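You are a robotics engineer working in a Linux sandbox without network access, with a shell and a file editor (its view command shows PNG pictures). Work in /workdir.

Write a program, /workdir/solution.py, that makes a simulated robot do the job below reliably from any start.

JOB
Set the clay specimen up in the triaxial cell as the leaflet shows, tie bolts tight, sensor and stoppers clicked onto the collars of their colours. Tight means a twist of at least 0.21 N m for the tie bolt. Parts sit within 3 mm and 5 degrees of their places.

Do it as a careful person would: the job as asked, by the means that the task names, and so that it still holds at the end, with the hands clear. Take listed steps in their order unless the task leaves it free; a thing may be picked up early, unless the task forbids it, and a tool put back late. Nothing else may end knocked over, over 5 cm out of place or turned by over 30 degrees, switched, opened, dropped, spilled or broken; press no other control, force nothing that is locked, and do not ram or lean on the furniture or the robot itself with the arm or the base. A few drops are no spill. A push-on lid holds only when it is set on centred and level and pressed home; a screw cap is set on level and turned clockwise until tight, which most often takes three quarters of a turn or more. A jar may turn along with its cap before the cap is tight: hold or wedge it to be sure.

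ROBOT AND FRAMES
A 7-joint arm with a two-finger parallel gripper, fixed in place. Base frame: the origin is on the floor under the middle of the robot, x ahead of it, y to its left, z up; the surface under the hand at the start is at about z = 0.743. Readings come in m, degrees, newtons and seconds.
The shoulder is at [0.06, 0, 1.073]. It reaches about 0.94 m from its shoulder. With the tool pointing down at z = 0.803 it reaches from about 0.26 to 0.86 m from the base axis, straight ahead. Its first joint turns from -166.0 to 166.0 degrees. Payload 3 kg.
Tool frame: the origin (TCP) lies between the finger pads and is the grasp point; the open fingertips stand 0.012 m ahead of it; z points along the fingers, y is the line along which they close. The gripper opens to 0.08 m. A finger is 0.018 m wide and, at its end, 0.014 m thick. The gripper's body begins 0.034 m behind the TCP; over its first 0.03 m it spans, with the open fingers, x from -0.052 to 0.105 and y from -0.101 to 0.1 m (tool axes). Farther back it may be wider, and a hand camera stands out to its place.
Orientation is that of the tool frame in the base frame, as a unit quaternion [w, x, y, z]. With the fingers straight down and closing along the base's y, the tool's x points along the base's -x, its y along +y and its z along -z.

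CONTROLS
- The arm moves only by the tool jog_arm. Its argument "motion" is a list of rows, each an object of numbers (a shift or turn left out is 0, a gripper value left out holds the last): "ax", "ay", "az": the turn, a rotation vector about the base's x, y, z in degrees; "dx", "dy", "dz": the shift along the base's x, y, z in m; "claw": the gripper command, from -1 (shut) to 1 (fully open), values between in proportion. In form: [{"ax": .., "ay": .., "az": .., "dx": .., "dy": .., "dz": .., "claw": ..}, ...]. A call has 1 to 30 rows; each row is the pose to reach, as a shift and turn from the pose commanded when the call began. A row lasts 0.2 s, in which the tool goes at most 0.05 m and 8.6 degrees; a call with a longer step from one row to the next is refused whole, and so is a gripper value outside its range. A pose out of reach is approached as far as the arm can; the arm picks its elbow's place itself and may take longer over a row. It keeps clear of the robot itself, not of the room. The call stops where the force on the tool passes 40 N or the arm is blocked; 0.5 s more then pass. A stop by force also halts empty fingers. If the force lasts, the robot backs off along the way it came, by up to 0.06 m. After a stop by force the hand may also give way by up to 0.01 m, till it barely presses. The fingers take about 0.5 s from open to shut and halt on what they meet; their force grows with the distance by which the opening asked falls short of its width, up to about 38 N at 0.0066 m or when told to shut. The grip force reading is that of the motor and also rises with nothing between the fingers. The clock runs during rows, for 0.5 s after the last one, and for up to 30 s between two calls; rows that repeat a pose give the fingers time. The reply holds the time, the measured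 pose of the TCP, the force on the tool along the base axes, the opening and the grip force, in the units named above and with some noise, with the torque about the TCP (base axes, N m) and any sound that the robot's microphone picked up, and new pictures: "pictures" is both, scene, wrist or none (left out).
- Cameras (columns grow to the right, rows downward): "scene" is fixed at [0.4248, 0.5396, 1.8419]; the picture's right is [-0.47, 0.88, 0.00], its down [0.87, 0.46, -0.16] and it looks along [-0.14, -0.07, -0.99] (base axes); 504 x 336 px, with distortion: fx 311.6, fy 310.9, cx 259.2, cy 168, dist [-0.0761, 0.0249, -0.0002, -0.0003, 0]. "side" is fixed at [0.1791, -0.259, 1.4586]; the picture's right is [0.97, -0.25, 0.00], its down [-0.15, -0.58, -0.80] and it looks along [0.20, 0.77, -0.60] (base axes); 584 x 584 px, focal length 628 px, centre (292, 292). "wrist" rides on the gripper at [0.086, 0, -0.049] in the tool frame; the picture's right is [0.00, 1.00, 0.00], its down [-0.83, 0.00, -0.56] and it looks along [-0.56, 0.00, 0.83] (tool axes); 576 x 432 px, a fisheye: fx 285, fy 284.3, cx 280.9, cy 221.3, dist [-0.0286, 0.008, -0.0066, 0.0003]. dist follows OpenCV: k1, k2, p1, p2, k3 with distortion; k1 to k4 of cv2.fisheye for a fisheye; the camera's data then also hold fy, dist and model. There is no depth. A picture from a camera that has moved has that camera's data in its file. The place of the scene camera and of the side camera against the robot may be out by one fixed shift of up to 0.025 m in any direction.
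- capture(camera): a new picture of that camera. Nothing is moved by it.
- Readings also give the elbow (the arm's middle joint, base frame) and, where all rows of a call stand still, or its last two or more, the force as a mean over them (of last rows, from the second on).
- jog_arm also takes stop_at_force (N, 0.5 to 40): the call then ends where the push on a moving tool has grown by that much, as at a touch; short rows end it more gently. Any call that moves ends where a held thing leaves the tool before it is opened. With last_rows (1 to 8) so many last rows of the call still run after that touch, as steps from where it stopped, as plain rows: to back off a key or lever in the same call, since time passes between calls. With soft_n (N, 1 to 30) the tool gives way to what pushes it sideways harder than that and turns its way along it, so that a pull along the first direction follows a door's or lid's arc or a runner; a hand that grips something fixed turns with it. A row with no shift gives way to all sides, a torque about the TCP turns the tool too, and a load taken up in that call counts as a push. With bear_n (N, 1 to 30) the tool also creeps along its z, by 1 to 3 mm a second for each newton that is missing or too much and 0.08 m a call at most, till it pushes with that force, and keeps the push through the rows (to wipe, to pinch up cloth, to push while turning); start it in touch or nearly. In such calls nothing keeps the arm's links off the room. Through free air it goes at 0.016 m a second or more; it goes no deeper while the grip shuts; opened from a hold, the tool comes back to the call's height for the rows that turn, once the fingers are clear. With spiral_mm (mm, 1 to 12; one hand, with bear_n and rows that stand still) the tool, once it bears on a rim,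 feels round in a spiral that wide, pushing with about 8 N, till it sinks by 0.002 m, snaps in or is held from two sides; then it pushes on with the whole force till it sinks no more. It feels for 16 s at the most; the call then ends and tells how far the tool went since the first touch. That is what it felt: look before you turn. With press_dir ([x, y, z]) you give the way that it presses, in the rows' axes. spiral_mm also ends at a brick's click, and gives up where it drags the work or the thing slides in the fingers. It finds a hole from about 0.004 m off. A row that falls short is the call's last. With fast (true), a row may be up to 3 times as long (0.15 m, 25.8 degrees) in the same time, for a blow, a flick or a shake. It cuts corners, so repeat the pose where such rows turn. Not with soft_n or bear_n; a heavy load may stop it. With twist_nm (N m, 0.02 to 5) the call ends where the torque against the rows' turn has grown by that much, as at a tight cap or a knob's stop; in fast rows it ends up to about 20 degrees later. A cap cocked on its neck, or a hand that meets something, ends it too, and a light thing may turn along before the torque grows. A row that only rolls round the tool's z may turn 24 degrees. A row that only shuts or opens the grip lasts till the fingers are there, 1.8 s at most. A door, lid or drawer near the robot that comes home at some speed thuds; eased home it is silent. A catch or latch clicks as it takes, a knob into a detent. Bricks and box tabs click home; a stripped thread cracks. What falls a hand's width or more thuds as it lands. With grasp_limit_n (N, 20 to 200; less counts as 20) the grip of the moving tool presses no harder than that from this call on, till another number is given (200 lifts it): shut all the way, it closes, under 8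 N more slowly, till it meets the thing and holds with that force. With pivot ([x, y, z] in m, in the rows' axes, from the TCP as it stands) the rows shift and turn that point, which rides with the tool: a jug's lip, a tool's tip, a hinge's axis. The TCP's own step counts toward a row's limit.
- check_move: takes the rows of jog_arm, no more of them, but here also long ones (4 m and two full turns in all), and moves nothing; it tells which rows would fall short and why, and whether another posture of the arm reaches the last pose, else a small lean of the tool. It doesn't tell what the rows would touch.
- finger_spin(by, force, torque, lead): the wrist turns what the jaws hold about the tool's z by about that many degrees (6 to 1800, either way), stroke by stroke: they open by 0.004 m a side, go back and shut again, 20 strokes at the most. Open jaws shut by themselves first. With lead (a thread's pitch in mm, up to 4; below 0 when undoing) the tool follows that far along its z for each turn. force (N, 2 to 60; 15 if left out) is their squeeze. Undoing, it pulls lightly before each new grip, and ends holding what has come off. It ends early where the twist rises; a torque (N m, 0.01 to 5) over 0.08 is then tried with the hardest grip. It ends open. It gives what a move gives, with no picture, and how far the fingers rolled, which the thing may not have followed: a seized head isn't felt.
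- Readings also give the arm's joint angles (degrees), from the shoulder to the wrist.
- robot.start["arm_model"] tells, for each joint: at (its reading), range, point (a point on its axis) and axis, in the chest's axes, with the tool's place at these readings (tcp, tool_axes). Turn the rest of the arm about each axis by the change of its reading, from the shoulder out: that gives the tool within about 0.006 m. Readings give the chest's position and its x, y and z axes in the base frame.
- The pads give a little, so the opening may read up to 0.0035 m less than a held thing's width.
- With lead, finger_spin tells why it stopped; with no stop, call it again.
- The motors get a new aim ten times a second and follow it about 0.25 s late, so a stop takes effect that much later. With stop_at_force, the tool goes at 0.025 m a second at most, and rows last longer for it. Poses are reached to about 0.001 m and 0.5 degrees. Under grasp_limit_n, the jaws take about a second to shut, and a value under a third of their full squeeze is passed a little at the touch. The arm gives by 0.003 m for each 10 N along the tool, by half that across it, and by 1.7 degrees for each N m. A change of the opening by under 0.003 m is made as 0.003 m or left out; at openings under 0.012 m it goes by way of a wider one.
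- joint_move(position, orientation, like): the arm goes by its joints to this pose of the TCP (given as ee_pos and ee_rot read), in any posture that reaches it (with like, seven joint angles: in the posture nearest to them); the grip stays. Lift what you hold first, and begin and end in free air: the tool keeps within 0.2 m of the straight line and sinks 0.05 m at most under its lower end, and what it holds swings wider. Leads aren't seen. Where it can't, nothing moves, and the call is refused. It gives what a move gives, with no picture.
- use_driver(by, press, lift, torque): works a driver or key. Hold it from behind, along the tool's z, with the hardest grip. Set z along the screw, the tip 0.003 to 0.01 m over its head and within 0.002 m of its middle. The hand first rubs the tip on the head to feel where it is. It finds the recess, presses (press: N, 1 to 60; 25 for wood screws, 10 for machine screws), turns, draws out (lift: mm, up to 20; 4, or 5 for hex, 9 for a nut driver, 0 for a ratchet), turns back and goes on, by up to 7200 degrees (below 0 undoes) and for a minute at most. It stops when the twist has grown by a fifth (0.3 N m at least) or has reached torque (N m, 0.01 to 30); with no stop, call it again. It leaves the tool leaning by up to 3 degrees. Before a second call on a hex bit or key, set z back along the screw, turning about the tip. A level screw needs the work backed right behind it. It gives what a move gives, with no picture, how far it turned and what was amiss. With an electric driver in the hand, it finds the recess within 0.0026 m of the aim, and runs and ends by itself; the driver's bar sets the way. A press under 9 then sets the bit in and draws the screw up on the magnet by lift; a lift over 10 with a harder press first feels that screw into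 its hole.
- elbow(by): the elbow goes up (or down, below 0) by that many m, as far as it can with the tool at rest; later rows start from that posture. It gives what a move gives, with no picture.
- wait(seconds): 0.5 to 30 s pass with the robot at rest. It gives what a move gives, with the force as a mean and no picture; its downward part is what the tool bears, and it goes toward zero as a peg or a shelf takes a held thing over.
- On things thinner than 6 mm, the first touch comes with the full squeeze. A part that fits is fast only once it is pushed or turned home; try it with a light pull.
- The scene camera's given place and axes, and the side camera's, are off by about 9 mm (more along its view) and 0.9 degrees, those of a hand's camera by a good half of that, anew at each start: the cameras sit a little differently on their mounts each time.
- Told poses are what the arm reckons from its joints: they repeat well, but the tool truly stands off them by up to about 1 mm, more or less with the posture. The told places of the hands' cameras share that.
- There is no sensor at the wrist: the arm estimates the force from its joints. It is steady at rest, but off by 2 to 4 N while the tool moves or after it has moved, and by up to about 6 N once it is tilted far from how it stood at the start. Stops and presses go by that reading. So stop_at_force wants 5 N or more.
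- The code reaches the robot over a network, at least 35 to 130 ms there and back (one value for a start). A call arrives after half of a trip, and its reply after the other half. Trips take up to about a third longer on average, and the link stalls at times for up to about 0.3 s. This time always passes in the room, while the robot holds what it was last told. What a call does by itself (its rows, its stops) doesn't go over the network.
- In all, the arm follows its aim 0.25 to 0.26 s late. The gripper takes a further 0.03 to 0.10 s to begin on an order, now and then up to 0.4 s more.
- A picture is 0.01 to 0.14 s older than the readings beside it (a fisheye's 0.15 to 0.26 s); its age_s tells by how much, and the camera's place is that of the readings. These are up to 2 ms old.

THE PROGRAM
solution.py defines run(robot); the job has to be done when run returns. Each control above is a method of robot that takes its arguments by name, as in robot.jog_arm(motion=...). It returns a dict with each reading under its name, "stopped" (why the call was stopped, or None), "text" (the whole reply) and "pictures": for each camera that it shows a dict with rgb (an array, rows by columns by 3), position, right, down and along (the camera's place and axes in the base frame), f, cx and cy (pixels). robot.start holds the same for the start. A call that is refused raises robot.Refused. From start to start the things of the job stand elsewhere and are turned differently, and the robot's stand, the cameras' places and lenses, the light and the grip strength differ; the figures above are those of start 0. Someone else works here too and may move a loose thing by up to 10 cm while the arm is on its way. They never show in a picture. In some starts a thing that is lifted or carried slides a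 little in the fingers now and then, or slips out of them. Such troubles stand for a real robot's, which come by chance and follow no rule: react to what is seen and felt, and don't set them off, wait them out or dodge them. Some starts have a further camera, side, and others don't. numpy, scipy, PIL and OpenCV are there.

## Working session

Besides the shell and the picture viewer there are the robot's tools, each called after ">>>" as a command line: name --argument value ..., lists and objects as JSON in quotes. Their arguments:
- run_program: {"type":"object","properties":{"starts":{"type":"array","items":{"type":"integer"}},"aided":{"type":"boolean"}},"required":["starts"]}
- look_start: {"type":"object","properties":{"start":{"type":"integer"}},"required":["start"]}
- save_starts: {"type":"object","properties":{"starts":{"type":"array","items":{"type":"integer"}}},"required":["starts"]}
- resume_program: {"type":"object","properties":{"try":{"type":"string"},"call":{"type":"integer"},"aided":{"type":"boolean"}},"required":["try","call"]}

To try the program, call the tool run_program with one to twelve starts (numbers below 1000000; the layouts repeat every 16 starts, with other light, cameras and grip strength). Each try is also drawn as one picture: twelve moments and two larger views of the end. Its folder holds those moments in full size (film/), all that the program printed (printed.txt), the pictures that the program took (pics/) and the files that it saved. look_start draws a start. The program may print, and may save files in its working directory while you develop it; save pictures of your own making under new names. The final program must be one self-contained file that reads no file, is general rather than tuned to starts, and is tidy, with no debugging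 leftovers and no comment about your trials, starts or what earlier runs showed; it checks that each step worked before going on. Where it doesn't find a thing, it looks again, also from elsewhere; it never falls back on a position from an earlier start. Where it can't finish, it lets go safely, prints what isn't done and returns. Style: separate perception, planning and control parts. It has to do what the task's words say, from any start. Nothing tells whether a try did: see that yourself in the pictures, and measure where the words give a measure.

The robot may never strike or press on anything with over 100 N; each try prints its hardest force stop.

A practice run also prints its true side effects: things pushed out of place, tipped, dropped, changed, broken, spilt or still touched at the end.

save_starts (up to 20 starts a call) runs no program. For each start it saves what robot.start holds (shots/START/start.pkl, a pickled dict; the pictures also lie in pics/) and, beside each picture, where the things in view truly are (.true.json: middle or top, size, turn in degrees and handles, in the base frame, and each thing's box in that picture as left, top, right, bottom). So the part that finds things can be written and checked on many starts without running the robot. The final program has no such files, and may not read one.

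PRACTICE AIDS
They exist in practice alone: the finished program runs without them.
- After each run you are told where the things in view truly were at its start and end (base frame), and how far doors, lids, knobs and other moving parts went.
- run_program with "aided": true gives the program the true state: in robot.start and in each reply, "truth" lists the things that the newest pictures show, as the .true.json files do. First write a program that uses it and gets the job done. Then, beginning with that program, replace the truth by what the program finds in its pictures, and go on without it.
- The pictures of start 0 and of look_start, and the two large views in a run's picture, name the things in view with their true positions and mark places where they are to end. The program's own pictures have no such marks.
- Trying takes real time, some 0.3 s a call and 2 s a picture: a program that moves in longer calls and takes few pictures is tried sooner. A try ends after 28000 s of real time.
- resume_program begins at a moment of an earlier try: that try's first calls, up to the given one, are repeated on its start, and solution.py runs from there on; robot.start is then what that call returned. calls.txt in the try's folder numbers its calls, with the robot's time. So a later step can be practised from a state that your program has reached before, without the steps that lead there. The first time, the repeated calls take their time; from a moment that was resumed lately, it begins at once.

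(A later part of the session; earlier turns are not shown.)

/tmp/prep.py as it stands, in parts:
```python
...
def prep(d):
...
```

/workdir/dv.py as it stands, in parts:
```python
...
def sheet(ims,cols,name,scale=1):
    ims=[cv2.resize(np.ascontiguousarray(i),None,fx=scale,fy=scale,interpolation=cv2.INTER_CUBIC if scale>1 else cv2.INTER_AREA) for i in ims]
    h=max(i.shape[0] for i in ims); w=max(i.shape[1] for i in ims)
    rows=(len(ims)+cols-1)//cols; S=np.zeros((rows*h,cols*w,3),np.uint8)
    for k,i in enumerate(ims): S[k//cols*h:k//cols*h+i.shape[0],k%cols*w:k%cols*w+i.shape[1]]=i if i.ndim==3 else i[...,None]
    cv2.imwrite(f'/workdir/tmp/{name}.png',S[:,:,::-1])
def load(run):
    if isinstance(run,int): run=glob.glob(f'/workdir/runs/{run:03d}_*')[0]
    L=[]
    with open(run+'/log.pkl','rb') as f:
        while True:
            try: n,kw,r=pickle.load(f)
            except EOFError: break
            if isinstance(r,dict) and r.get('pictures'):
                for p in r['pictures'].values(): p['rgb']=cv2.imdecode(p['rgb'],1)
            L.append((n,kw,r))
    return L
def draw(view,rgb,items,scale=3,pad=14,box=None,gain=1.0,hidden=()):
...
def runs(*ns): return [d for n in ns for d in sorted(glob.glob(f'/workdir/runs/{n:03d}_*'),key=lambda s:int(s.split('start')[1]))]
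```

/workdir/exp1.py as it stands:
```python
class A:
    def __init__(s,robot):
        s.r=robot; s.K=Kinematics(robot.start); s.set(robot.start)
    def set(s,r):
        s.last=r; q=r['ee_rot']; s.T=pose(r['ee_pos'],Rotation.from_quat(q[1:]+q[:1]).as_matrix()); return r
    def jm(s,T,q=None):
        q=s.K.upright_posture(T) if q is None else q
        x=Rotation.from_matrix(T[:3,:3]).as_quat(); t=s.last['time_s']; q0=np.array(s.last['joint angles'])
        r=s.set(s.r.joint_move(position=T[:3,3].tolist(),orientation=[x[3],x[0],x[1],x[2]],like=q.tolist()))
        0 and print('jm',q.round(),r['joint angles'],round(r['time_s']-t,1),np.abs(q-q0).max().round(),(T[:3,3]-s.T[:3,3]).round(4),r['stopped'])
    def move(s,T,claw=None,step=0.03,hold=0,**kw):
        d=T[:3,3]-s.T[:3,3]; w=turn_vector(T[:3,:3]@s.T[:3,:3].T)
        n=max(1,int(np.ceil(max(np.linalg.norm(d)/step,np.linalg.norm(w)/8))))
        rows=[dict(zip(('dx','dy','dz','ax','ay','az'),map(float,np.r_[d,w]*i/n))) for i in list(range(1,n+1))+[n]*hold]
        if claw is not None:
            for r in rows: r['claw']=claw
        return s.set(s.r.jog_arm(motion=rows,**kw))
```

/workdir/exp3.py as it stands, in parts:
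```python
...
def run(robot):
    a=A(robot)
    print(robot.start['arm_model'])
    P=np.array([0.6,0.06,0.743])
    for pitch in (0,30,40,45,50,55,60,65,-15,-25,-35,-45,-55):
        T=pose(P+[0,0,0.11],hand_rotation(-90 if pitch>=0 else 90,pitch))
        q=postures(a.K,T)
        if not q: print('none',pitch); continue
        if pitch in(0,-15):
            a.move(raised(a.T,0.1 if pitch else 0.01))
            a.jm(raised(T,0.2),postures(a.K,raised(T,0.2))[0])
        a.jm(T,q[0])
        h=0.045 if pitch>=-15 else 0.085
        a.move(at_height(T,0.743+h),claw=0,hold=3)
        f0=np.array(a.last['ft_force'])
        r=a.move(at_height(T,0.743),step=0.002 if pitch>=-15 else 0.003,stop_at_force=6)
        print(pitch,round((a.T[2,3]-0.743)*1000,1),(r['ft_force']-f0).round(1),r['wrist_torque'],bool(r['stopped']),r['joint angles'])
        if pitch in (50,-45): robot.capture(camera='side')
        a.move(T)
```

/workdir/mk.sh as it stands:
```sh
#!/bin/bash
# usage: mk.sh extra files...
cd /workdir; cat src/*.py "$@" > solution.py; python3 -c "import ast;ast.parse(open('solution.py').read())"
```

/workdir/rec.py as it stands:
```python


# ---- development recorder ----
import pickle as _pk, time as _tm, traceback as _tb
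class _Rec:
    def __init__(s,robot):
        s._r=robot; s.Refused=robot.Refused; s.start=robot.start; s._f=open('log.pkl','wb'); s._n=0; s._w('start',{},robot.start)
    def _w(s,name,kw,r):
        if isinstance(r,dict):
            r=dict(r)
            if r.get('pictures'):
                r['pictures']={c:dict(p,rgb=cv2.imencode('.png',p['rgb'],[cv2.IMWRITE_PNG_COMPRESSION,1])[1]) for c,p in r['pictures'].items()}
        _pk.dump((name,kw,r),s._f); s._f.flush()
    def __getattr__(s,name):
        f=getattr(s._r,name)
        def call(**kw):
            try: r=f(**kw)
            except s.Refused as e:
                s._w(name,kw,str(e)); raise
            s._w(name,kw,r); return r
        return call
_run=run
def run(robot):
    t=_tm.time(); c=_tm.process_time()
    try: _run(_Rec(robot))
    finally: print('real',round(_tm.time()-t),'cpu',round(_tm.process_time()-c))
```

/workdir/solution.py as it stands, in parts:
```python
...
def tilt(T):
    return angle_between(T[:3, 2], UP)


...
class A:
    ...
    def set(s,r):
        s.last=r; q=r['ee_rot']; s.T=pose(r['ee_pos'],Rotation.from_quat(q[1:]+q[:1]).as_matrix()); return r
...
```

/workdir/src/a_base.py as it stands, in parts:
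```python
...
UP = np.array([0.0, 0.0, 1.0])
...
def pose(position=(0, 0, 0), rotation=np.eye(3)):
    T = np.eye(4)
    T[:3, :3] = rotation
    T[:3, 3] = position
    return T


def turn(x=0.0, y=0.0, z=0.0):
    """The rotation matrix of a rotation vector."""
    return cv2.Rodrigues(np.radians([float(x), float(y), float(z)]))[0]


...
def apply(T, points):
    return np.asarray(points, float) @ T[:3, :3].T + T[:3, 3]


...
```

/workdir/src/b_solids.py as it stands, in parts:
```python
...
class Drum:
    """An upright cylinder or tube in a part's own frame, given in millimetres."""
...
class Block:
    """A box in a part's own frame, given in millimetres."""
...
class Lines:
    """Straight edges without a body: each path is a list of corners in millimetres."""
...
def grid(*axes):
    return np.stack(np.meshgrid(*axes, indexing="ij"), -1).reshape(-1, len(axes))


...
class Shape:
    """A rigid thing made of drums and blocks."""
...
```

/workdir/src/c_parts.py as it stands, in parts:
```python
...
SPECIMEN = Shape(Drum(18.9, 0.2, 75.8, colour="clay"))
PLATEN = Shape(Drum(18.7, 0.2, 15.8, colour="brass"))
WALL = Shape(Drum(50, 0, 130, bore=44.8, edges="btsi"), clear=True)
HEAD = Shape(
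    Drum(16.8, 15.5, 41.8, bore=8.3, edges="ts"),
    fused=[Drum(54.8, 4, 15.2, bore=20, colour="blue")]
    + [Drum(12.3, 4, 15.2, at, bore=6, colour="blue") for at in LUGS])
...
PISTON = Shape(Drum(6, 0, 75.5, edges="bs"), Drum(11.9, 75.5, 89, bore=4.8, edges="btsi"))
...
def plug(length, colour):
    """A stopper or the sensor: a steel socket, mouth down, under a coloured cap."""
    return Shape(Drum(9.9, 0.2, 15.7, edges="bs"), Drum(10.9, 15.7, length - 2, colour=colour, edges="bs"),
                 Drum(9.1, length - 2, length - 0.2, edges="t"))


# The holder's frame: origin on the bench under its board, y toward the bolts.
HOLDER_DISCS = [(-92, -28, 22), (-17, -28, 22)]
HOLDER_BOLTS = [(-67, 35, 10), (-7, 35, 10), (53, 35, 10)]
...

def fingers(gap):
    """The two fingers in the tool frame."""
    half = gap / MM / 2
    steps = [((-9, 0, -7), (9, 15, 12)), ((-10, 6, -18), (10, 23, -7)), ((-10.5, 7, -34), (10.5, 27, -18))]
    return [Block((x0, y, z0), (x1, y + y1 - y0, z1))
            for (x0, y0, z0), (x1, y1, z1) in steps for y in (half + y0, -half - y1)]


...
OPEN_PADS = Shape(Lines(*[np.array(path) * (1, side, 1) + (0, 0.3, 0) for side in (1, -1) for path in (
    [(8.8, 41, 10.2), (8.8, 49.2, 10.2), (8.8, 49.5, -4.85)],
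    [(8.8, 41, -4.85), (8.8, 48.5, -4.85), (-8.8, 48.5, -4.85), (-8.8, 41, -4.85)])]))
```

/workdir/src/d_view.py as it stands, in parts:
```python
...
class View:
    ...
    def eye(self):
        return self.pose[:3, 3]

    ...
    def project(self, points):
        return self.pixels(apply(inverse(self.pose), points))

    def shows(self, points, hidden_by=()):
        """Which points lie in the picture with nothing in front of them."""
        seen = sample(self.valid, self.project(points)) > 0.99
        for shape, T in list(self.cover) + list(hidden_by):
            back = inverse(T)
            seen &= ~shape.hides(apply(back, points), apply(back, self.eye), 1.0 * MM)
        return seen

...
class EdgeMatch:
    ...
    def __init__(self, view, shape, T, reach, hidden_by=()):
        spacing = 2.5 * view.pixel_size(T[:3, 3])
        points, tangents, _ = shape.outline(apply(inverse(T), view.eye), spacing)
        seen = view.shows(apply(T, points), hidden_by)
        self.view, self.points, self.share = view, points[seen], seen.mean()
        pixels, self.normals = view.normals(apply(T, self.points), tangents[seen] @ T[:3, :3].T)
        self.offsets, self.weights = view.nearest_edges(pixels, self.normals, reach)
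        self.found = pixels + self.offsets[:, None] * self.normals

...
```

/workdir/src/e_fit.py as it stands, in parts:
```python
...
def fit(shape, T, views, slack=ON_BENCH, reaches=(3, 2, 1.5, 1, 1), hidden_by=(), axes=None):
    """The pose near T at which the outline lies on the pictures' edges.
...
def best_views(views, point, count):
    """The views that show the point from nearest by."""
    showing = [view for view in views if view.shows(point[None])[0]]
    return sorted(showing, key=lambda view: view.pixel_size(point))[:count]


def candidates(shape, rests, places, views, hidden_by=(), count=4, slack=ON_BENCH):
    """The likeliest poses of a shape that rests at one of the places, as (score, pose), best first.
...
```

>>> run_program --starts '[0]' --aided true

```text
start 0: the program ran to its end; ended at 78 s after 33 calls; force stops 0; side effects: none; picture: runs/008_start0/film.png
truly, at the start (base frame, m): porous disc middle [0.556, 0.432, 0.768], turned 51.0 degrees; clay specimen middle [0.083, 0.642, 0.781], turned 117.0 degrees; porous disc middle [0.614, 0.384, 0.768], turned 51.0 degrees; top platen middle [0.005, 0.747, 0.751], turned 106.0 degrees; cell wall middle [0.208, 0.68, 0.808], turned -30.0 degrees; cell head middle [0.118, 0.816, 0.764], turned -39.0 degrees; loading piston middle [0.384, 0.214, 0.787], turned 72.0 degrees; steel ball middle [0.669, 0.34, 0.775], turned 51.0 degrees; tie bolt middle [0.617, 0.466, 0.841], turned 51.0 degrees; tie bolt middle [0.664, 0.428, 0.841], turned 51.0 degrees; tie bolt middle [0.71, 0.39, 0.841], turned 51.0 degrees; blue stopper middle [0.226, 0.442, 0.754], turned -19.0 degrees; pressure sensor middle [0.316, 0.36, 0.754], turned -45.0 degrees; red stopper middle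 [0.157, 0.548, 0.754], turned 16.0 degrees; cell base middle [0.35, 0.548, 0.766], turned -50.0 degrees
truly, at the end (base frame, m): porous disc middle [0.556, 0.432, 0.768], turned 51.0 degrees; clay specimen middle [0.083, 0.642, 0.781], turned 117.0 degrees; porous disc middle [0.614, 0.384, 0.768], turned 51.0 degrees; top platen middle [0.005, 0.747, 0.751], turned 106.0 degrees; cell wall middle [0.208, 0.68, 0.808], turned -30.0 degrees; cell head middle [0.118, 0.816, 0.764], turned -39.0 degrees; loading piston middle [0.384, 0.214, 0.787], turned 72.0 degrees; tie bolt middle [0.617, 0.466, 0.841], turned 51.0 degrees; tie bolt middle [0.664, 0.428, 0.841], turned 51.0 degrees; tie bolt middle [0.71, 0.39, 0.841], turned 51.0 degrees; blue stopper middle [0.226, 0.442, 0.754], turned -19.0 degrees; pressure sensor middle [0.316, 0.36, 0.754], turned -45.0 degrees; red stopper middle [0.157, 0.548, 0.754], turned 16.0 degrees; parts holder middle [0.64, 0.4, 0.765], turned -39.0 degrees
{'at': [77.73, -12.19, 0.38, 126.15, 0.08, 66.05, 78.05], 'range': [[-164.0, 164.0], [-99.0, 99.0], [-164.0, 164.0], [6.0, 174.0], [-164.0, 164.0], [-33.0, 179.0], [-209.0, 119.0]], 'point': [[0.06, 0.0, 0.0], [0.06, 0.0, 0.0], [0.0458, -0.0652, 0.3089], [0.0624, 0.0137, 0.3263], [0.1418, 0.3898, 0.2458], [0.1418, 0.3898, 0.2458], [0.16, 0.4759, 0.1388]], 'axis': [[0.0, 0.0, 1.0], [-0.9772, 0.2125, 0.0], [-0.0449, -0.2064, 0.9774], [-0.9785, 0.2062, -0.0014], [0.189, 0.8941, -0.406], [-0.9784, 0.2068, -0.0001], [0.0001, -0.0002, -1.0]], 'slides': [False, False, False, False, False, False, False], 'tcp': [0.16, 0.4759, 0.0388], 'tool_axes': [[-1.0, -0.0002, -0.0001], [-0.0002, 1.0, -0.0002], [0.0001, -0.0002, -1.0]]}
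0 12.0 [ 0.3 -1.4  0.4] [-0.03, 0.03, 0.04] True [7.0, 33.3, -0.6, 125.8, 1.8, 21.1, 94.7]
30 15.1 [ 0.  -1.5  0.6] [0.15, 0.14, -0.02] True [61.3, 51.3, -46.0, 120.5, 12.4, 33.0, 102.9]
none 40
none 45
none 50
none 55
none 60
none 65
-15 13.7 [-0.6  0.1 -0.7] [-0.01, -0.08, 0.15] True [9.9, 33.9, -2.1, 122.8, -29.6, 28.8, -55.1]
-25 14.6 [ 2.  -0.1  0.8] [0.18, 0.13, -0.05] True [12.6, 35.1, -2.2, 119.7, -40.3, 37.2, -44.2]
-35 14.7 [-0.1  2.3  1.2] [0.03, 0.26, 0.01] True [15.6, 37.4, -1.7, 116.1, -47.5, 47.5, -36.4]
-45 14.4 [2.6 0.4 0.8] [-0.03, 0.26, -0.12] True [19.3, 40.3, -2.3, 112.5, -51.6, 56.6, -32.1]
-55 16.1 [-2.4 -1.6 -0.2] [0.11, 0.11, -0.04] True [21.3, 44.1, -1.1, 108.0, -55.0, 67.4, -28.8]
real 32 cpu 1
```

```bash
cd /workdir && sed -i 's/for pitch in (0,30,40,45,50,55,60,65,-15,-25,-35,-45,-55)/for pitch in (0,35,40,45,55,65,-15,-60,-65,-70,-80,-90)/; s/-90 if pitch>=0 else 90/90/; s/h=0.045 if pitch>=-15 else 0.085/h=0.09/; s/pitch in (50,-45)/pitch in (45,-70)/' exp3.py && sed -i "/print(robot.start\['arm_model'\])/d; s/camera='side'/camera='scene'/" exp3.py && ./mk.sh exp1.py exp3.py rec.py
```

```text
(no output)
```

>>> run_program --starts '[0]' --aided true

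```text
start 0: the program crashed; ended at 8 s after 5 calls; force stops 0; side effects: none; picture: runs/009_start0/film.png
truly, at the start (base frame, m): porous disc middle [0.556, 0.432, 0.768], turned 51.0 degrees; clay specimen middle [0.083, 0.642, 0.781], turned 117.0 degrees; porous disc middle [0.614, 0.384, 0.768], turned 51.0 degrees; top platen middle [0.005, 0.747, 0.751], turned 106.0 degrees; cell wall middle [0.208, 0.68, 0.808], turned -30.0 degrees; cell head middle [0.118, 0.816, 0.764], turned -39.0 degrees; loading piston middle [0.384, 0.214, 0.787], turned 72.0 degrees; steel ball middle [0.669, 0.34, 0.775], turned 51.0 degrees; tie bolt middle [0.617, 0.466, 0.841], turned 51.0 degrees; tie bolt middle [0.664, 0.428, 0.841], turned 51.0 degrees; tie bolt middle [0.71, 0.39, 0.841], turned 51.0 degrees; blue stopper middle [0.226, 0.442, 0.754], turned -19.0 degrees; pressure sensor middle [0.316, 0.36, 0.754], turned -45.0 degrees; red stopper middle [0.157, 0.548, 0.754], turned 16.0 degrees; cell base middle [0.35, 0.548, 0.766], turned -50.0 degrees
truly, at the end (base frame, m): porous disc middle [0.556, 0.432, 0.768], turned 51.0 degrees; clay specimen middle [0.083, 0.642, 0.781], turned 117.0 degrees; porous disc middle [0.614, 0.384, 0.768], turned 51.0 degrees; top platen middle [0.005, 0.747, 0.751], turned 106.0 degrees; cell wall middle [0.208, 0.68, 0.808], turned -30.0 degrees; cell head middle [0.118, 0.816, 0.764], turned -39.0 degrees; loading piston middle [0.384, 0.214, 0.787], turned 72.0 degrees; steel ball middle [0.669, 0.34, 0.775], turned 51.0 degrees; tie bolt middle [0.617, 0.466, 0.841], turned 51.0 degrees; tie bolt middle [0.664, 0.428, 0.841], turned 51.0 degrees; tie bolt middle [0.71, 0.39, 0.841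], turned 51.0 degrees; blue stopper middle [0.226, 0.442, 0.754], turned -19.0 degrees; pressure sensor middle [0.316, 0.36, 0.754], turned -45.0 degrees; red stopper middle [0.157, 0.548, 0.754], turned 16.0 degrees; parts holder middle [0.64, 0.4, 0.765], turned -39.0 degrees
real 3 cpu 0
Traceback (most recent call last):
  File "solution.py", line 773, in run
    try: _run(_Rec(robot))
         ~~~~^^^^^^^^^^^^^
  File "solution.py", line 745, in run
    r=a.move(at_height(T,0.743),step=0.002 if pitch>=-15 else 0.003,stop_at_force=6)
  File "solution.py", line 720, in move
    return s.set(s.r.jog_arm(motion=rows,**kw))
                 ~~~~~~~~~~~^^^^^^^^^^^^^^^^^^
  File "solution.py", line 765, in call
    try: r=f(**kw)
           ~^^^^^^
Refused: the rows must be a list of 1 to 30 entries
```

```bash
cd /workdir && sed -i 's/step=0.002 if pitch>=-15 else 0.003/step=0.0035/' exp3.py && ./mk.sh exp1.py exp3.py rec.py
```

```text
(no output)
```

>>> run_program --starts '[0]' --aided true

```text
start 0: the program ran to its end; ended at 109 s after 54 calls; force stops 0; side effects: none; picture: runs/010_start0/film.png
truly, at the start (base frame, m): porous disc middle [0.556, 0.432, 0.768], turned 51.0 degrees; clay specimen middle [0.083, 0.642, 0.781], turned 117.0 degrees; porous disc middle [0.614, 0.384, 0.768], turned 51.0 degrees; top platen middle [0.005, 0.747, 0.751], turned 106.0 degrees; cell wall middle [0.208, 0.68, 0.808], turned -30.0 degrees; cell head middle [0.118, 0.816, 0.764], turned -39.0 degrees; loading piston middle [0.384, 0.214, 0.787], turned 72.0 degrees; steel ball middle [0.669, 0.34, 0.775], turned 51.0 degrees; tie bolt middle [0.617, 0.466, 0.841], turned 51.0 degrees; tie bolt middle [0.664, 0.428, 0.841],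 turned 51.0 degrees; tie bolt middle [0.71, 0.39, 0.841], turned 51.0 degrees; blue stopper middle [0.226, 0.442, 0.754], turned -19.0 degrees; pressure sensor middle [0.316, 0.36, 0.754], turned -45.0 degrees; red stopper middle [0.157, 0.548, 0.754], turned 16.0 degrees; cell base middle [0.35, 0.548, 0.766], turned -50.0 degrees
truly, at the end (base frame, m): porous disc middle [0.556, 0.432, 0.768], turned 51.0 degrees; clay specimen middle [0.083, 0.642, 0.781], turned 117.0 degrees; porous disc middle [0.614, 0.384, 0.768], turned 51.0 degrees; top platen middle [0.005, 0.747, 0.751], turned 106.0 degrees; cell wall middle [0.208, 0.68, 0.808], turned -30.0 degrees; cell head middle [0.118, 0.816, 0.764], turned -39.0 degrees; loading piston middle [0.384, 0.214, 0.787], turned 72.0 degrees; steel ball middle [0.669, 0.34, 0.775], turned 51.0 degrees; tie bolt middle [0.617, 0.466, 0.841], turned 51.0 degrees; tie bolt middle [0.664, 0.428, 0.841], turned 51.0 degrees; tie bolt middle [0.71, 0.39, 0.841], turned 51.0 degrees; blue stopper middle [0.226, 0.442, 0.754], turned -19.0 degrees; pressure sensor middle [0.316, 0.36, 0.754], turned -45.0 degrees; red stopper middle [0.157, 0.548, 0.754], turned 16.0 degrees; parts holder middle [0.64, 0.4, 0.765], turned -39.0 degrees
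0 11.9 [ 0.3 -0.8  0.2] [0.07, -0.02, 0.04] True [5.9, 33.3, 0.4, 126.0, -0.5, 20.7, -83.2]
35 14.9 [-0.8 -0.1  2.5] [-0.28, -0.04, 0.03] True [-4.6, 35.5, 4.5, 120.4, 56.5, 39.7, -140.3]
40 23.3 [-0.7  0.1 -0.2] [-0.25, -0.21, -0.15] True [-5.4, 35.4, 3.5, 119.5, 59.4, 45.3, -143.1]
45 32.0 [-1.4 -0.8 -0.8] [-0.25, -0.14, 0.05] True [-6.6, 35.5, 2.9, 118.6, 61.5, 50.7, -145.5]
55 49.5 [ 0.2 -1.   1. ] [-0.21, -0.18, -0.16] True [-9.6, 36.2, 2.2, 117.1, 65.4, 61.3, -149.4]
65 69.4 [-2.3 -2.2  4.6] [-0.92, 0.0, -0.28] True [-12.4, 37.6, 1.7, 115.1, 68.1, 71.9, -151.7]
-15 14.0 [0.3 0.7 2.9] [0.02, 0.02, 0.05] True [9.9, 33.9, -2.0, 122.6, -29.3, 29.0, -55.5]
-60 22.3 [ 0.7 -2.  -0.5] [-0.08, 0.17, -0.18] True [22.9, 45.4, -1.3, 106.4, -56.6, 72.4, -27.7]
-65 27.8 [-0.6 -1.2  2.4] [-0.04, 0.2, 0.07] True [23.9, 47.2, -0.8, 104.3, -58.1, 78.0, -26.8]
-70 33.3 [-1.7  0.4 -2.6] [-0.25, 0.14, 0.1] True [26.0, 49.1, -1.7, 102.3, -58.7, 82.8, -26.8]
-80 43.2 [-0.9  0.6  0. ] [-0.07, 0.03, 0.0] True [27.3, 53.1, -0.9, 98.2, -61.7, 92.9, -26.1]
-90 51.6 [ 1.8  0.8 -1.2] [-0.32, 0.13, -0.3] True [27.7, 57.7, 0.3, 93.8, -65.4, 102.8, -25.7]
real 44 cpu 0
```

```bash
cd /workdir
python3 - <<'EOF'
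from dv import *
import os
ims=[]
for s in range(32):
    f=f'shots/{s}/pics/000_side.png'
    if not os.path.exists(f):
        g=glob.glob(f'shots/{s}/pics/*side.png')
        if not g: continue
        f=g[0]
    st=pickle.load(open(f'shots/{s}/start.pkl','rb'))
    im=np.ascontiguousarray(st['pictures']['side']['rgb']); cv2.putText(im,str(s),(10,40),0,1.2,(255,255,0),3); ims.append((s,im))
print([s for s,_ in ims])
seen=set(); sel=[]
for s,im in ims:
    if s%16 not in seen: seen.add(s%16); sel.append(cv2.resize(im,(480,480),interpolation=cv2.INTER_AREA))
sheet(sel,4,'a',1)
EOF
```

```text
[0, 1, 2, 3, 4, 5, 6, 7, 8, 9, 10, 11, 12, 13, 14, 15, 16, 17, 18, 19, 20, 21, 22, 23, 24, 25, 26, 27, 28, 29, 30, 31]
```

View /workdir/tmp/a.png

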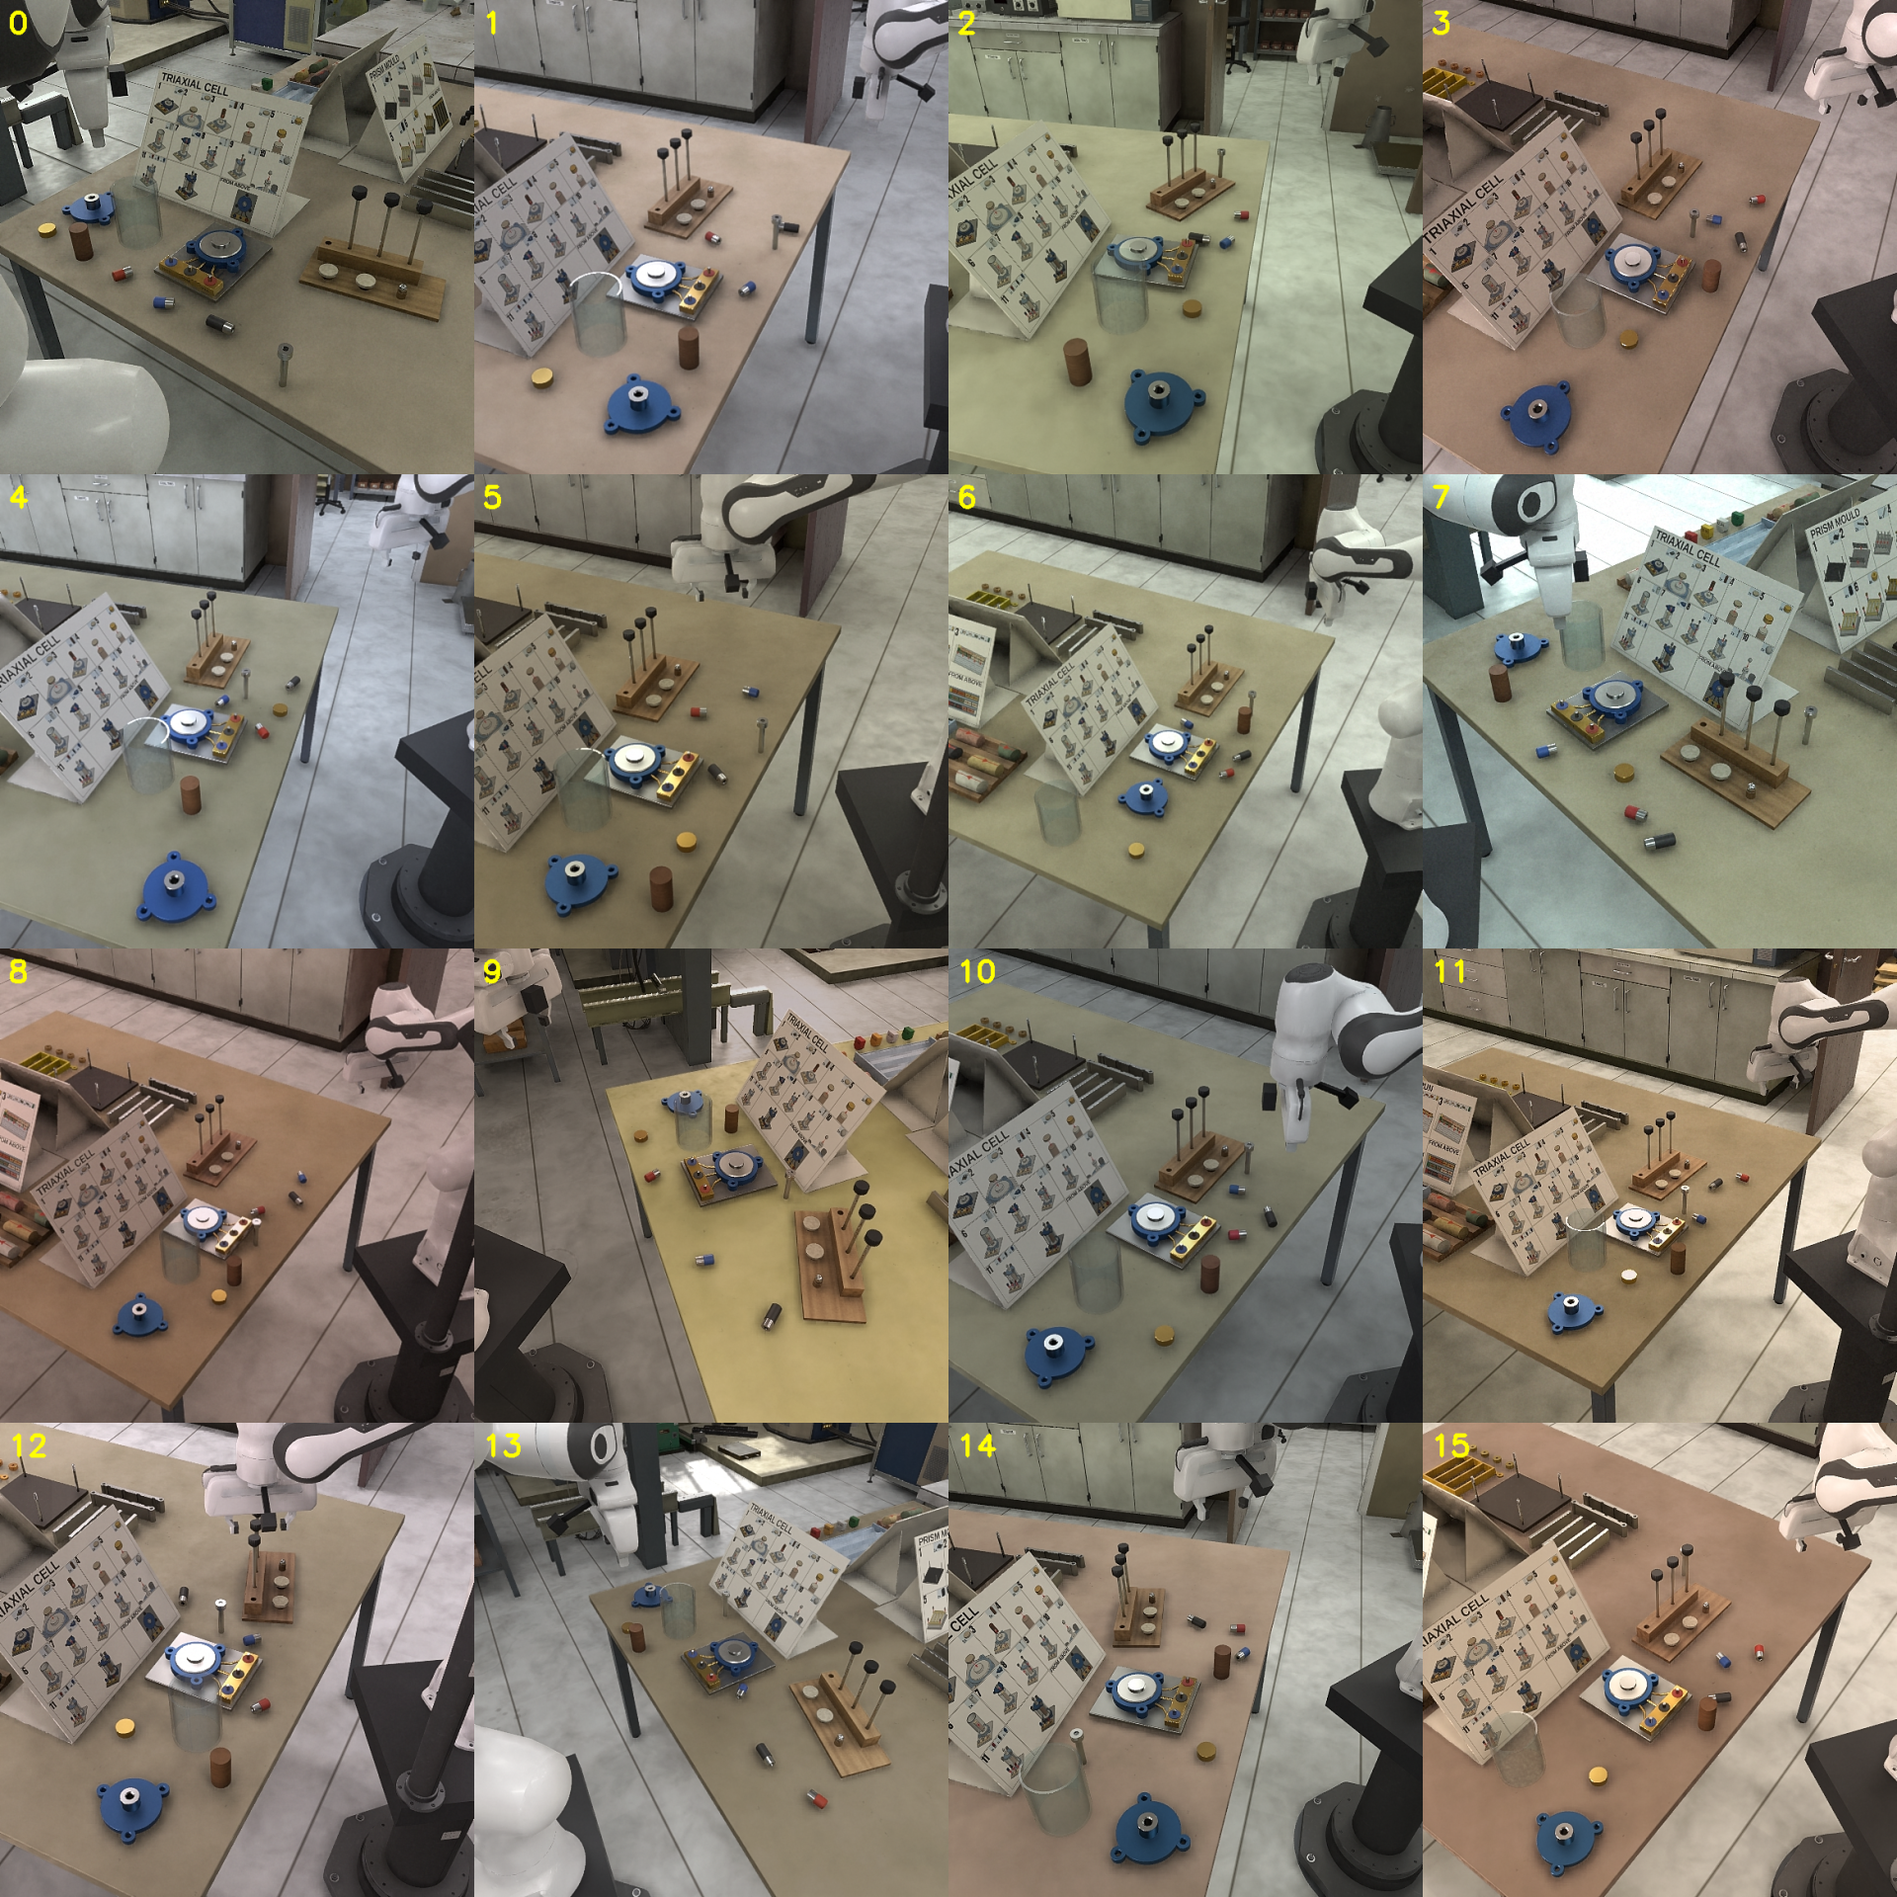

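```bash
cd /workdir && python3 - <<'EOF'
import re
p='src/c_parts.py'; s=open(p).read()
a=s.index("HOLDER_DISCS ="); b=s.index("def fingers")
s=s[:a]+'''HOLDER_DISCS = [(-85.5, -28.5, 22), (-10.5, -28.5, 22)]
HOLDER_BOLTS = [(-60.5, 34.5, 10), (-0.5, 34.5, 10), (59.5, 34.5, 10)]
HOLDER_BALL = (60, -28.5, 24.5)
HOLDER = Shape(
    Block((-135, -60, 0), (135, 60, 10)),
    Block((-121, 14, 10), (83.5, 54, 45.3)),
    Drum(5.7, 44, 45.5, (-106, 34), edges="t"),
    Drum(8.5, 10, 27, HOLDER_BALL[:2], edges="s"),
    *[Drum(10, 10, 21.5, place[:2], edges="") for place in HOLDER_DISCS])

# The leaflet's frame: origin on the bench under the middle of its lower edge, y toward its back.
LEAFLET = Shape(
    Lines([(-210, 0, 5), (210, 0, 5), (210, 150, 265), (-210, 150, 265), (-210, 0, 5)]),
    *[Block((-212, (z - 25) * 150 / 260, 0), (212, 195, z), edges="") for z in range(27, 268, 20)], clear=True)


'''+s[b:]
open(p,'w').write(s)
p='src/d_view.py'; s=open(p).read()
s=s.replace("seen = view.shows(apply(T, points), hidden_by)\n        self.view","seen = view.shows(apply(T, points), hidden_by) | (shape is OPEN_PADS)\n        self.view")
open(p,'w').write(s)
EOF
python3 /tmp/prep.py
```

```text
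_start1 err [ 0.6  0.7 -0.3] C [ 1.  -4.5  3.2] [-0.53  0.49  0.36] [0.53, 0.66, 0.78, 0.72, 0.57, 0.8, 0.69, 0.8] [ 0.0854 -0.001  -0.0487] [ 0.0852 -0.0007 -0.0483]
    leaflet [-0.08   0.219  0.133] 0.0 [0.42, 0.193, 0.265] 0 [0.732, 0.997] [0.732, 0.778]
_start2 err [1.7 0.4 0.1] C [9.1 2.8 6.6] [-0.3   0.3   0.24] [0.6, 0.74, 0.78, 0.81, 0.5, 0.8, 0.79, 0.79] [ 0.085  -0.0008 -0.0485] [ 0.0851 -0.0009 -0.0487]
    leaflet [-0.069  0.215  0.133] -1.0 [0.42, 0.193, 0.265] 0 [0.731, 0.997] [0.731, 0.777]
_start4 err [-0.3 -0.   0.8] C [ 4.9  0.2 -1.2] [-0.45  0.35  0.14] [0.59, 0.71, 0.81, 0.71, 0.49, 0.83, 0.75, 0.83] [ 0.0852 -0.0009 -0.0487] [ 0.0854 -0.0009 -0.0486]
    leaflet [-0.062  0.214  0.132] -1.0 [0.42, 0.193, 0.265] 0 [0.739, 1.005] [0.739, 0.785]
_start5 err [0.  1.6 0.9] C [ 1.9  1.5 -2.1] [0.03 0.4  0.23] [0.58, 0.74, 0.79, 0.8, 0.65, 0.8, 0.75, 0.8] [ 0.0852 -0.001  -0.0481] [ 0.0852 -0.0012 -0.0485]
    leaflet [-0.091  0.208  0.132] 1.0 [0.42, 0.193, 0.265] 0 [0.737, 1.003] [0.737, 0.783]
_start6 err [ 2.7 -0.1  0.8] C [-0.   0.2 -6.2] [-0.12  0.48 -0.36] [0.6, 0.72, 0.78, 0.77, 0.55, 0.8, 0.76, 0.8] [ 0.0854 -0.0009 -0.0485] [ 0.0851 -0.0009 -0.0489]
    leaflet [-0.052  0.21   0.131] 0.0 [0.42, 0.193, 0.265] 0 [0.749, 1.014] [0.749, 0.795]
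_start9 err [1.3 0.3 0. ] C [-0.8 -4.1  8.1] [-0.41  0.37  0.04] [0.53, 0.69, 0.81, 0.77, 0.39, 0.79, 0.78, 0.79] [ 0.085  -0.0007 -0.0482] [ 0.085  -0.0007 -0.0484]
    leaflet [-0.09   0.221  0.132] 1.0 [0.42, 0.193, 0.265] 0 [0.75, 1.015] [0.75, 0.796]
start10 err [ 0.1 -0.6 -0.4] C [  1.8   2.3 -23.3] [-0.35  0.11 -0.64] [0.56, 0.73, 0.8, 0.75, 0.52, 0.83, 0.75, 0.8] [ 0.0794 -0.0008 -0.0399] [ 0.0792 -0.0007 -0.04  ]
    leaflet [-0.153  0.209  0.133] 2.0 [0.42, 0.193, 0.265] 0 [0.75, 1.015] [0.75, 0.796]
start12 err [ 0.1  0.3 -0.2] C [2.  0.7 8.6] [0.82 0.17 0.43] [0.59, 0.76, 0.8, 0.8, 0.51, 0.82, 0.78, 0.81] [ 0.0852 -0.0009 -0.0483] [ 0.0851 -0.001  -0.0483]
    leaflet [-0.075  0.212  0.133] -1.0 [0.42, 0.193, 0.265] 0 [0.746, 1.011] [0.746, 0.792]
start14 err [0.3 0.4 0.1] C [ -0.9   1.7 -11.5] [ 0.05 -0.13  0.31] [0.58, 0.76, 0.8, 0.79, 0.58, 0.82, 0.77, 0.81] [ 0.0852 -0.0008 -0.0485] [ 0.0852 -0.001  -0.0487]
    leaflet [-0.09   0.226  0.133] 0.0 [0.42, 0.193, 0.265] 0 [0.739, 1.005] [0.739, 0.785]
start15 err [ 0.8  1.6 -0.9] C [ 0.6 -6.1 -4.8] [-0.19  0.04  0.22] [0.73, 0.76, 0.82, 0.81, 0.57, 0.84, 0.82, 0.83] [ 0.0849 -0.0008 -0.0486] [ 0.0851 -0.0009 -0.0486]
    leaflet [-0.125  0.22   0.134] 0.0 [0.42, 0.193, 0.265] 0 [0.73, 0.996] [0.73, 0.776]
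```

```bash
cd /workdir && cat > /tmp/det.py <<'EOF'
exec(open('/tmp/prep.py').read().split("if __name__")[0])
def lying(radius,at,step=20):
    return [pose(radius*UP,turn(z=y)@turn(y=90))@pose(-at*UP) for y in range(0,360,step)]
HB=Shape(*HOLDER.solids,*[Drum(3.8,45,170,p[:2],edges='s') for p in HOLDER_BOLTS])
K={'clay specimen':(SPECIMEN,[np.eye(4)],[0,0,.038]),'top platen':(PLATEN,[np.eye(4)],[0,0,.008]),'cell wall':(WALL,[np.eye(4)],[0,0,.065]),
'cell head':(HEAD,[pose(rotation=turn(z=y)) for y in range(0,120,8)],[0,0,.021]),'loading piston':(PISTON,[np.eye(4),pose([0,0,.01])],[0,0,.0445]),
'blue stopper':(plug(38,'blue'),lying(.011,.026),[0,0,.019]),'red stopper':(plug(38,'red'),lying(.011,.026),[0,0,.019]),'pressure sensor':(plug(52,'black'),lying(.011,.033),[0,0,.026])}
for d in runs(7):
    L,tr,V,P,B,C,ms=prep(d)
    places=apply(B,grid(np.arange(-.65,.65,.004),np.arange(-.35,.35,.004),[0.])); places=places[np.hypot(places[:,0]-.06,places[:,1])<.93]
    print(d)
    for n,(sh,rests,c) in K.items():
        t=time.time(); res=candidates(sh,rests,places,V)
        print('  %-16s %.1fs'%(n,time.time()-t),' | '.join('%.2f %5.1f'%(s,1000*np.linalg.norm(apply(T,c)-tr[n][0]['centre'])) for s,T in res))
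EOF
python3 /tmp/det.py
```

```text
/workdir/runs/007_start1
  clay specimen    0.3s 0.88   1.1 | 0.18 225.3 | 0.13 159.7 | 0.09 458.7
  top platen       0.1s 0.34   0.9 | 0.16 400.7 | 0.16 315.8
  cell wall        2.3s 0.42   0.4 | 0.24 190.4 | 0.19 222.0 | 0.19 150.4
  cell head        3.8s 0.75   9.1 | 0.30 341.3 | 0.11 350.2 | 0.08 311.6
  loading piston   2.2s 0.67   0.8 | 0.27 407.9 | 0.25 397.9 | 0.16 288.9
  blue stopper     2.0s 0.47   0.6 | 0.31 141.0 | 0.28 354.6 | 0.26 267.1
  red stopper      0.5s 0.49   0.8 | 0.29   9.9 | 0.20 156.1 | 0.06 177.4
  pressure sensor  8.1s 0.42   0.7 | 0.33 439.5 | 0.32 316.5 | 0.24 394.3
/workdir/runs/007_start2
  clay specimen    0.3s 0.85   1.8 | 0.28 406.7 | 0.21 250.4 | 0.18 322.1
  top platen       0.2s 0.84   1.4 | 0.22 175.0 | 0.22 155.9 | 0.21 119.2
  cell wall        2.1s 0.48   0.9 | 0.27 181.7 | 0.26 229.1 | 0.17 109.3
  cell head        3.5s 0.75  10.9 | 0.18  26.4 | 0.17 388.8 | 0.10 331.1
  loading piston   2.1s 0.66   0.5 | 0.18 491.2 | 0.18 446.7 | 0.13 399.9
  blue stopper     1.7s 0.49   1.9 | 0.31 185.1 | 0.24 235.0 | 0.10 364.0
  red stopper      0.5s 0.42   1.5 | 0.20 208.0 | 0.05   6.1 | 0.04 233.8
  pressure sensor  8.6s 0.40  16.7 | 0.38 266.6 | 0.37 266.6 | 0.31 112.5
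/workdir/runs/007_start4
  clay specimen    0.3s 0.87   0.9 | 0.20 267.3 | 0.14 240.6 | 0.08 181.6
  top platen       0.2s 0.19 144.8 | 0.13  15.0 | 0.13 189.2 | -0.01 231.2
  cell wall        2.4s 0.40   0.8 | 0.24 163.6 | 0.17 301.1 | 0.12 294.7
  cell head        4.1s 0.73   9.2 | 0.25 429.9 | 0.18  34.7 | 0.18  42.3
  loading piston   2.3s 0.62   0.8 | 0.22 258.6 | 0.16 224.9 | 0.11 177.0
  blue stopper     1.9s 0.47   1.1 | 0.30 196.6 | 0.24 191.8 | 0.09 213.4
  red stopper      0.3s 0.48   1.0 | 0.17  65.8 | 0.11  65.2
  pressure sensor  6.2s 0.52   1.2 | 0.38 392.7 | 0.24 269.9 | 0.23 519.2
/workdir/runs/007_start5
  clay specimen    0.3s 0.87   1.7 | 0.33 355.2 | 0.23 331.9 | 0.16 535.0
  top platen       0.2s 0.86   1.0 | 0.25 200.8 | 0.19 148.1 | 0.12 601.1
  cell wall        2.3s 0.29   1.1 | 0.26 151.3 | 0.17 164.2 | 0.17 169.4
  cell head        3.4s 0.76  10.3 | 0.23 316.3 | 0.17   9.0 | 0.10 279.4
  loading piston   2.3s 0.60   1.2 | 0.30 516.5 | 0.27 486.7 | 0.17 238.1
  blue stopper     1.8s 0.42   1.4 | 0.24 421.0 | 0.23 432.8 | 0.13 448.3
  red stopper      0.3s 0.46   1.6 | 0.13 184.0 | 0.05 195.7
  pressure sensor  7.4s 0.50   1.0 | 0.40 307.0 | 0.37   1.2 | 0.22 155.2
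/workdir/runs/007_start6
  clay specimen    0.3s 0.87   2.4 | 0.28 140.8 | 0.14 539.1 | 0.07 204.1
  top platen       0.2s 0.58   2.0 | 0.22 386.9 | 0.20 340.4 | 0.14 411.2
  cell wall        2.5s 0.48   2.9 | 0.25 390.9 | 0.21 176.2 | 0.20 229.6
  cell head        3.8s 0.80   8.2 | 0.38 195.3 | 0.18 176.8 | 0.11  74.4
  loading piston   2.5s 0.62   2.6 | 0.31 301.8 | 0.18 304.5 | 0.15 299.6
  blue stopper     1.9s 0.46   2.2 | 0.25 199.8 | 0.23 184.6 | 0.07 171.9
  red stopper      0.4s 0.42   2.3 | 0.35   9.9 | 0.16 113.9
  pressure sensor  8.9s 0.50   2.2 | 0.39 338.0 | 0.34 338.0 | 0.16 223.0
/workdir/runs/007_start9
  clay specimen    0.3s 0.81   0.6 | 0.28 277.8 | 0.21 258.2 | 0.18 213.3
  top platen       0.2s 0.37   1.0 | 0.19 299.2 | 0.16 188.5 | 0.16 235.8
  cell wall        2.3s 0.47   0.7 | 0.20 177.6 | 0.19 142.9 | 0.18 151.7
  cell head        3.9s 0.71   9.2 | 0.25 335.2 | 0.15  33.2 | 0.10 306.1
  loading piston   2.3s 0.66   1.2 | 0.26 282.9 | 0.16 224.8 | 0.14 251.3
  blue stopper     1.7s 0.42   0.6 | 0.31 291.9 | 0.22 287.0 | 0.17 314.4
  red stopper      0.3s 0.34  15.2 | 0.22 154.9
  pressure sensor  7.8s 0.57   0.8 | 0.33 429.7 | 0.30 350.5 | 0.20 469.9
/workdir/runs/007_start10
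  clay specimen    0.3s 0.91   0.7 | 0.33 159.2 | 0.11 336.2 | 0.06 333.2
  top platen       0.2s 0.62   0.6 | 0.20 286.1 | 0.18 313.9 | 0.18 204.5
  cell wall        2.2s 0.51   0.7 | 0.25 221.0 | 0.17 303.9 | 0.13 831.3
  cell head        3.3s 0.70   9.2 | 0.36 377.6 | 0.15  40.6 | 0.10  39.7
  loading piston   2.2s 0.67   0.6 | 0.24 212.6 | 0.21 254.9 | 0.17 337.7
  blue stopper     1.8s 0.43   0.9 | 0.31 267.2 | 0.29 257.5 | 0.23 276.0
  red stopper      0.4s 0.44   0.7 | 0.20   8.9 | 0.17  67.2
  pressure sensor  8.1s 0.51   0.7 | 0.42   1.1 | 0.37 393.5 | 0.34 392.4
/workdir/runs/007_start12
  clay specimen    0.3s 0.85   0.8 | 0.30 464.2 | 0.28 293.6 | 0.18 215.0
  top platen       0.2s 0.83   0.4 | 0.28 244.2 | 0.24 263.8 | 0.23 308.9
  cell wall        2.6s 0.45   0.8 | 0.24 177.7 | 0.21 253.8 | 0.15 152.8
  cell head        4.3s 0.74   9.5 | 0.23 383.2 | 0.16  41.8 | 0.13  28.1
  loading piston   2.7s 0.67   1.0 | 0.26 168.8 | 0.17 207.9 | 0.17 170.8
  blue stopper     1.8s 0.47   0.5 | 0.30 188.6 | 0.26 480.7 | 0.22 194.2
  red stopper      0.6s 0.45   0.4 | 0.25 125.5 | 0.13  12.1 | 0.02 325.7
  pressure sensor  9.0s 0.51   1.0 | 0.43   1.2 | 0.39 150.8 | 0.37 149.5
/workdir/runs/007_start14
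  clay specimen    0.3s 0.90   0.4 | 0.36  93.2 | 0.24 202.0 | 0.19  27.1
  top platen       0.2s 0.74   0.3 | 0.22 162.1 | 0.17 133.0 | 0.05 185.0
  cell wall        2.2s 0.50   0.6 | 0.31 296.7 | 0.18 395.4 | 0.14 282.8
  cell head        3.5s 0.76   9.6 | 0.26 344.5 | 0.23  18.9 | 0.22  23.5
  loading piston   2.2s 0.68   0.7 | 0.22 228.3 | 0.20 247.9 | 0.15 214.3
  blue stopper     1.9s 0.47   0.5 | 0.31 498.3 | 0.30 280.9 | 0.16 419.4
  red stopper      0.2s 0.41   0.5 | 0.20 255.7
  pressure sensor  7.5s 0.50   0.7 | 0.32 263.9 | 0.32 342.3 | 0.21 369.6
/workdir/runs/007_start15
  clay specimen    0.3s 0.86   1.3 | 0.23  87.5 | 0.13 210.0 | 0.07 292.9
  top platen       0.2s 0.83   1.3 | 0.29 199.2 | 0.28 250.3 | 0.24 150.4
  cell wall        2.3s 0.39   1.5 | 0.21 292.1 | 0.20 197.4 | 0.17 155.9
  cell head        3.7s 0.77   9.8 | 0.24 371.9 | 0.16  12.4 | 0.13 331.6
  loading piston   2.3s 0.35   8.6 | 0.23 447.9 | 0.20 114.6 | 0.15 532.6
  blue stopper     2.0s 0.45   1.4 | 0.31 270.6 | 0.25 184.7 | 0.20 288.7
  red stopper      0.3s 0.46   1.2 | 0.25 242.7
  pressure sensor  7.6s 0.48   1.2 | 0.39   1.5 | 0.35 344.9 | 0.22 368.2
```

```bash
cd /workdir && cat > /tmp/v1.py <<'EOF'
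exec(open('/tmp/det.py').read().split("for d in runs")[0])
def tpose(x,c):
    R=turn(z=x['yaw'])@turn(y=-90) if x['tilt']>45 else turn(z=x['yaw'])
    return pose(x['centre'],R)@pose(-np.array(c))
ims=[]
for s,n in ((4,'top platen'),(9,'top platen'),(15,'loading piston'),(2,'pressure sensor'),(9,'red stopper'),(5,'blue stopper')):
    L,tr,V,P,B,C,ms=prep(f'runs/007_start{s}')
    sh,_,c=K[n]; T=tpose(tr[n][0],c)
    vs=best_views(V,T[:3,3],5); T=fit(sh,T,vs)
    for v in (vs+vs)[:5]:
        u=v.project(apply(T,c)).astype(int); 
        im=draw(v,P[V.index(v)],[(sh,T)] if v is vs[1] or v is vs[3] else [],scale=4,box='all')[::-1,::-1]
        im=np.pad(im,((160,160),(160,160),(0,0)))[u[1]*4+40:u[1]*4+280,u[0]*4+20:u[0]*4+300]
        ims.append(im[::-1,::-1])
sheet(ims,5,'a')
EOF
python3 /tmp/v1.py
```

```text
(no output)
```

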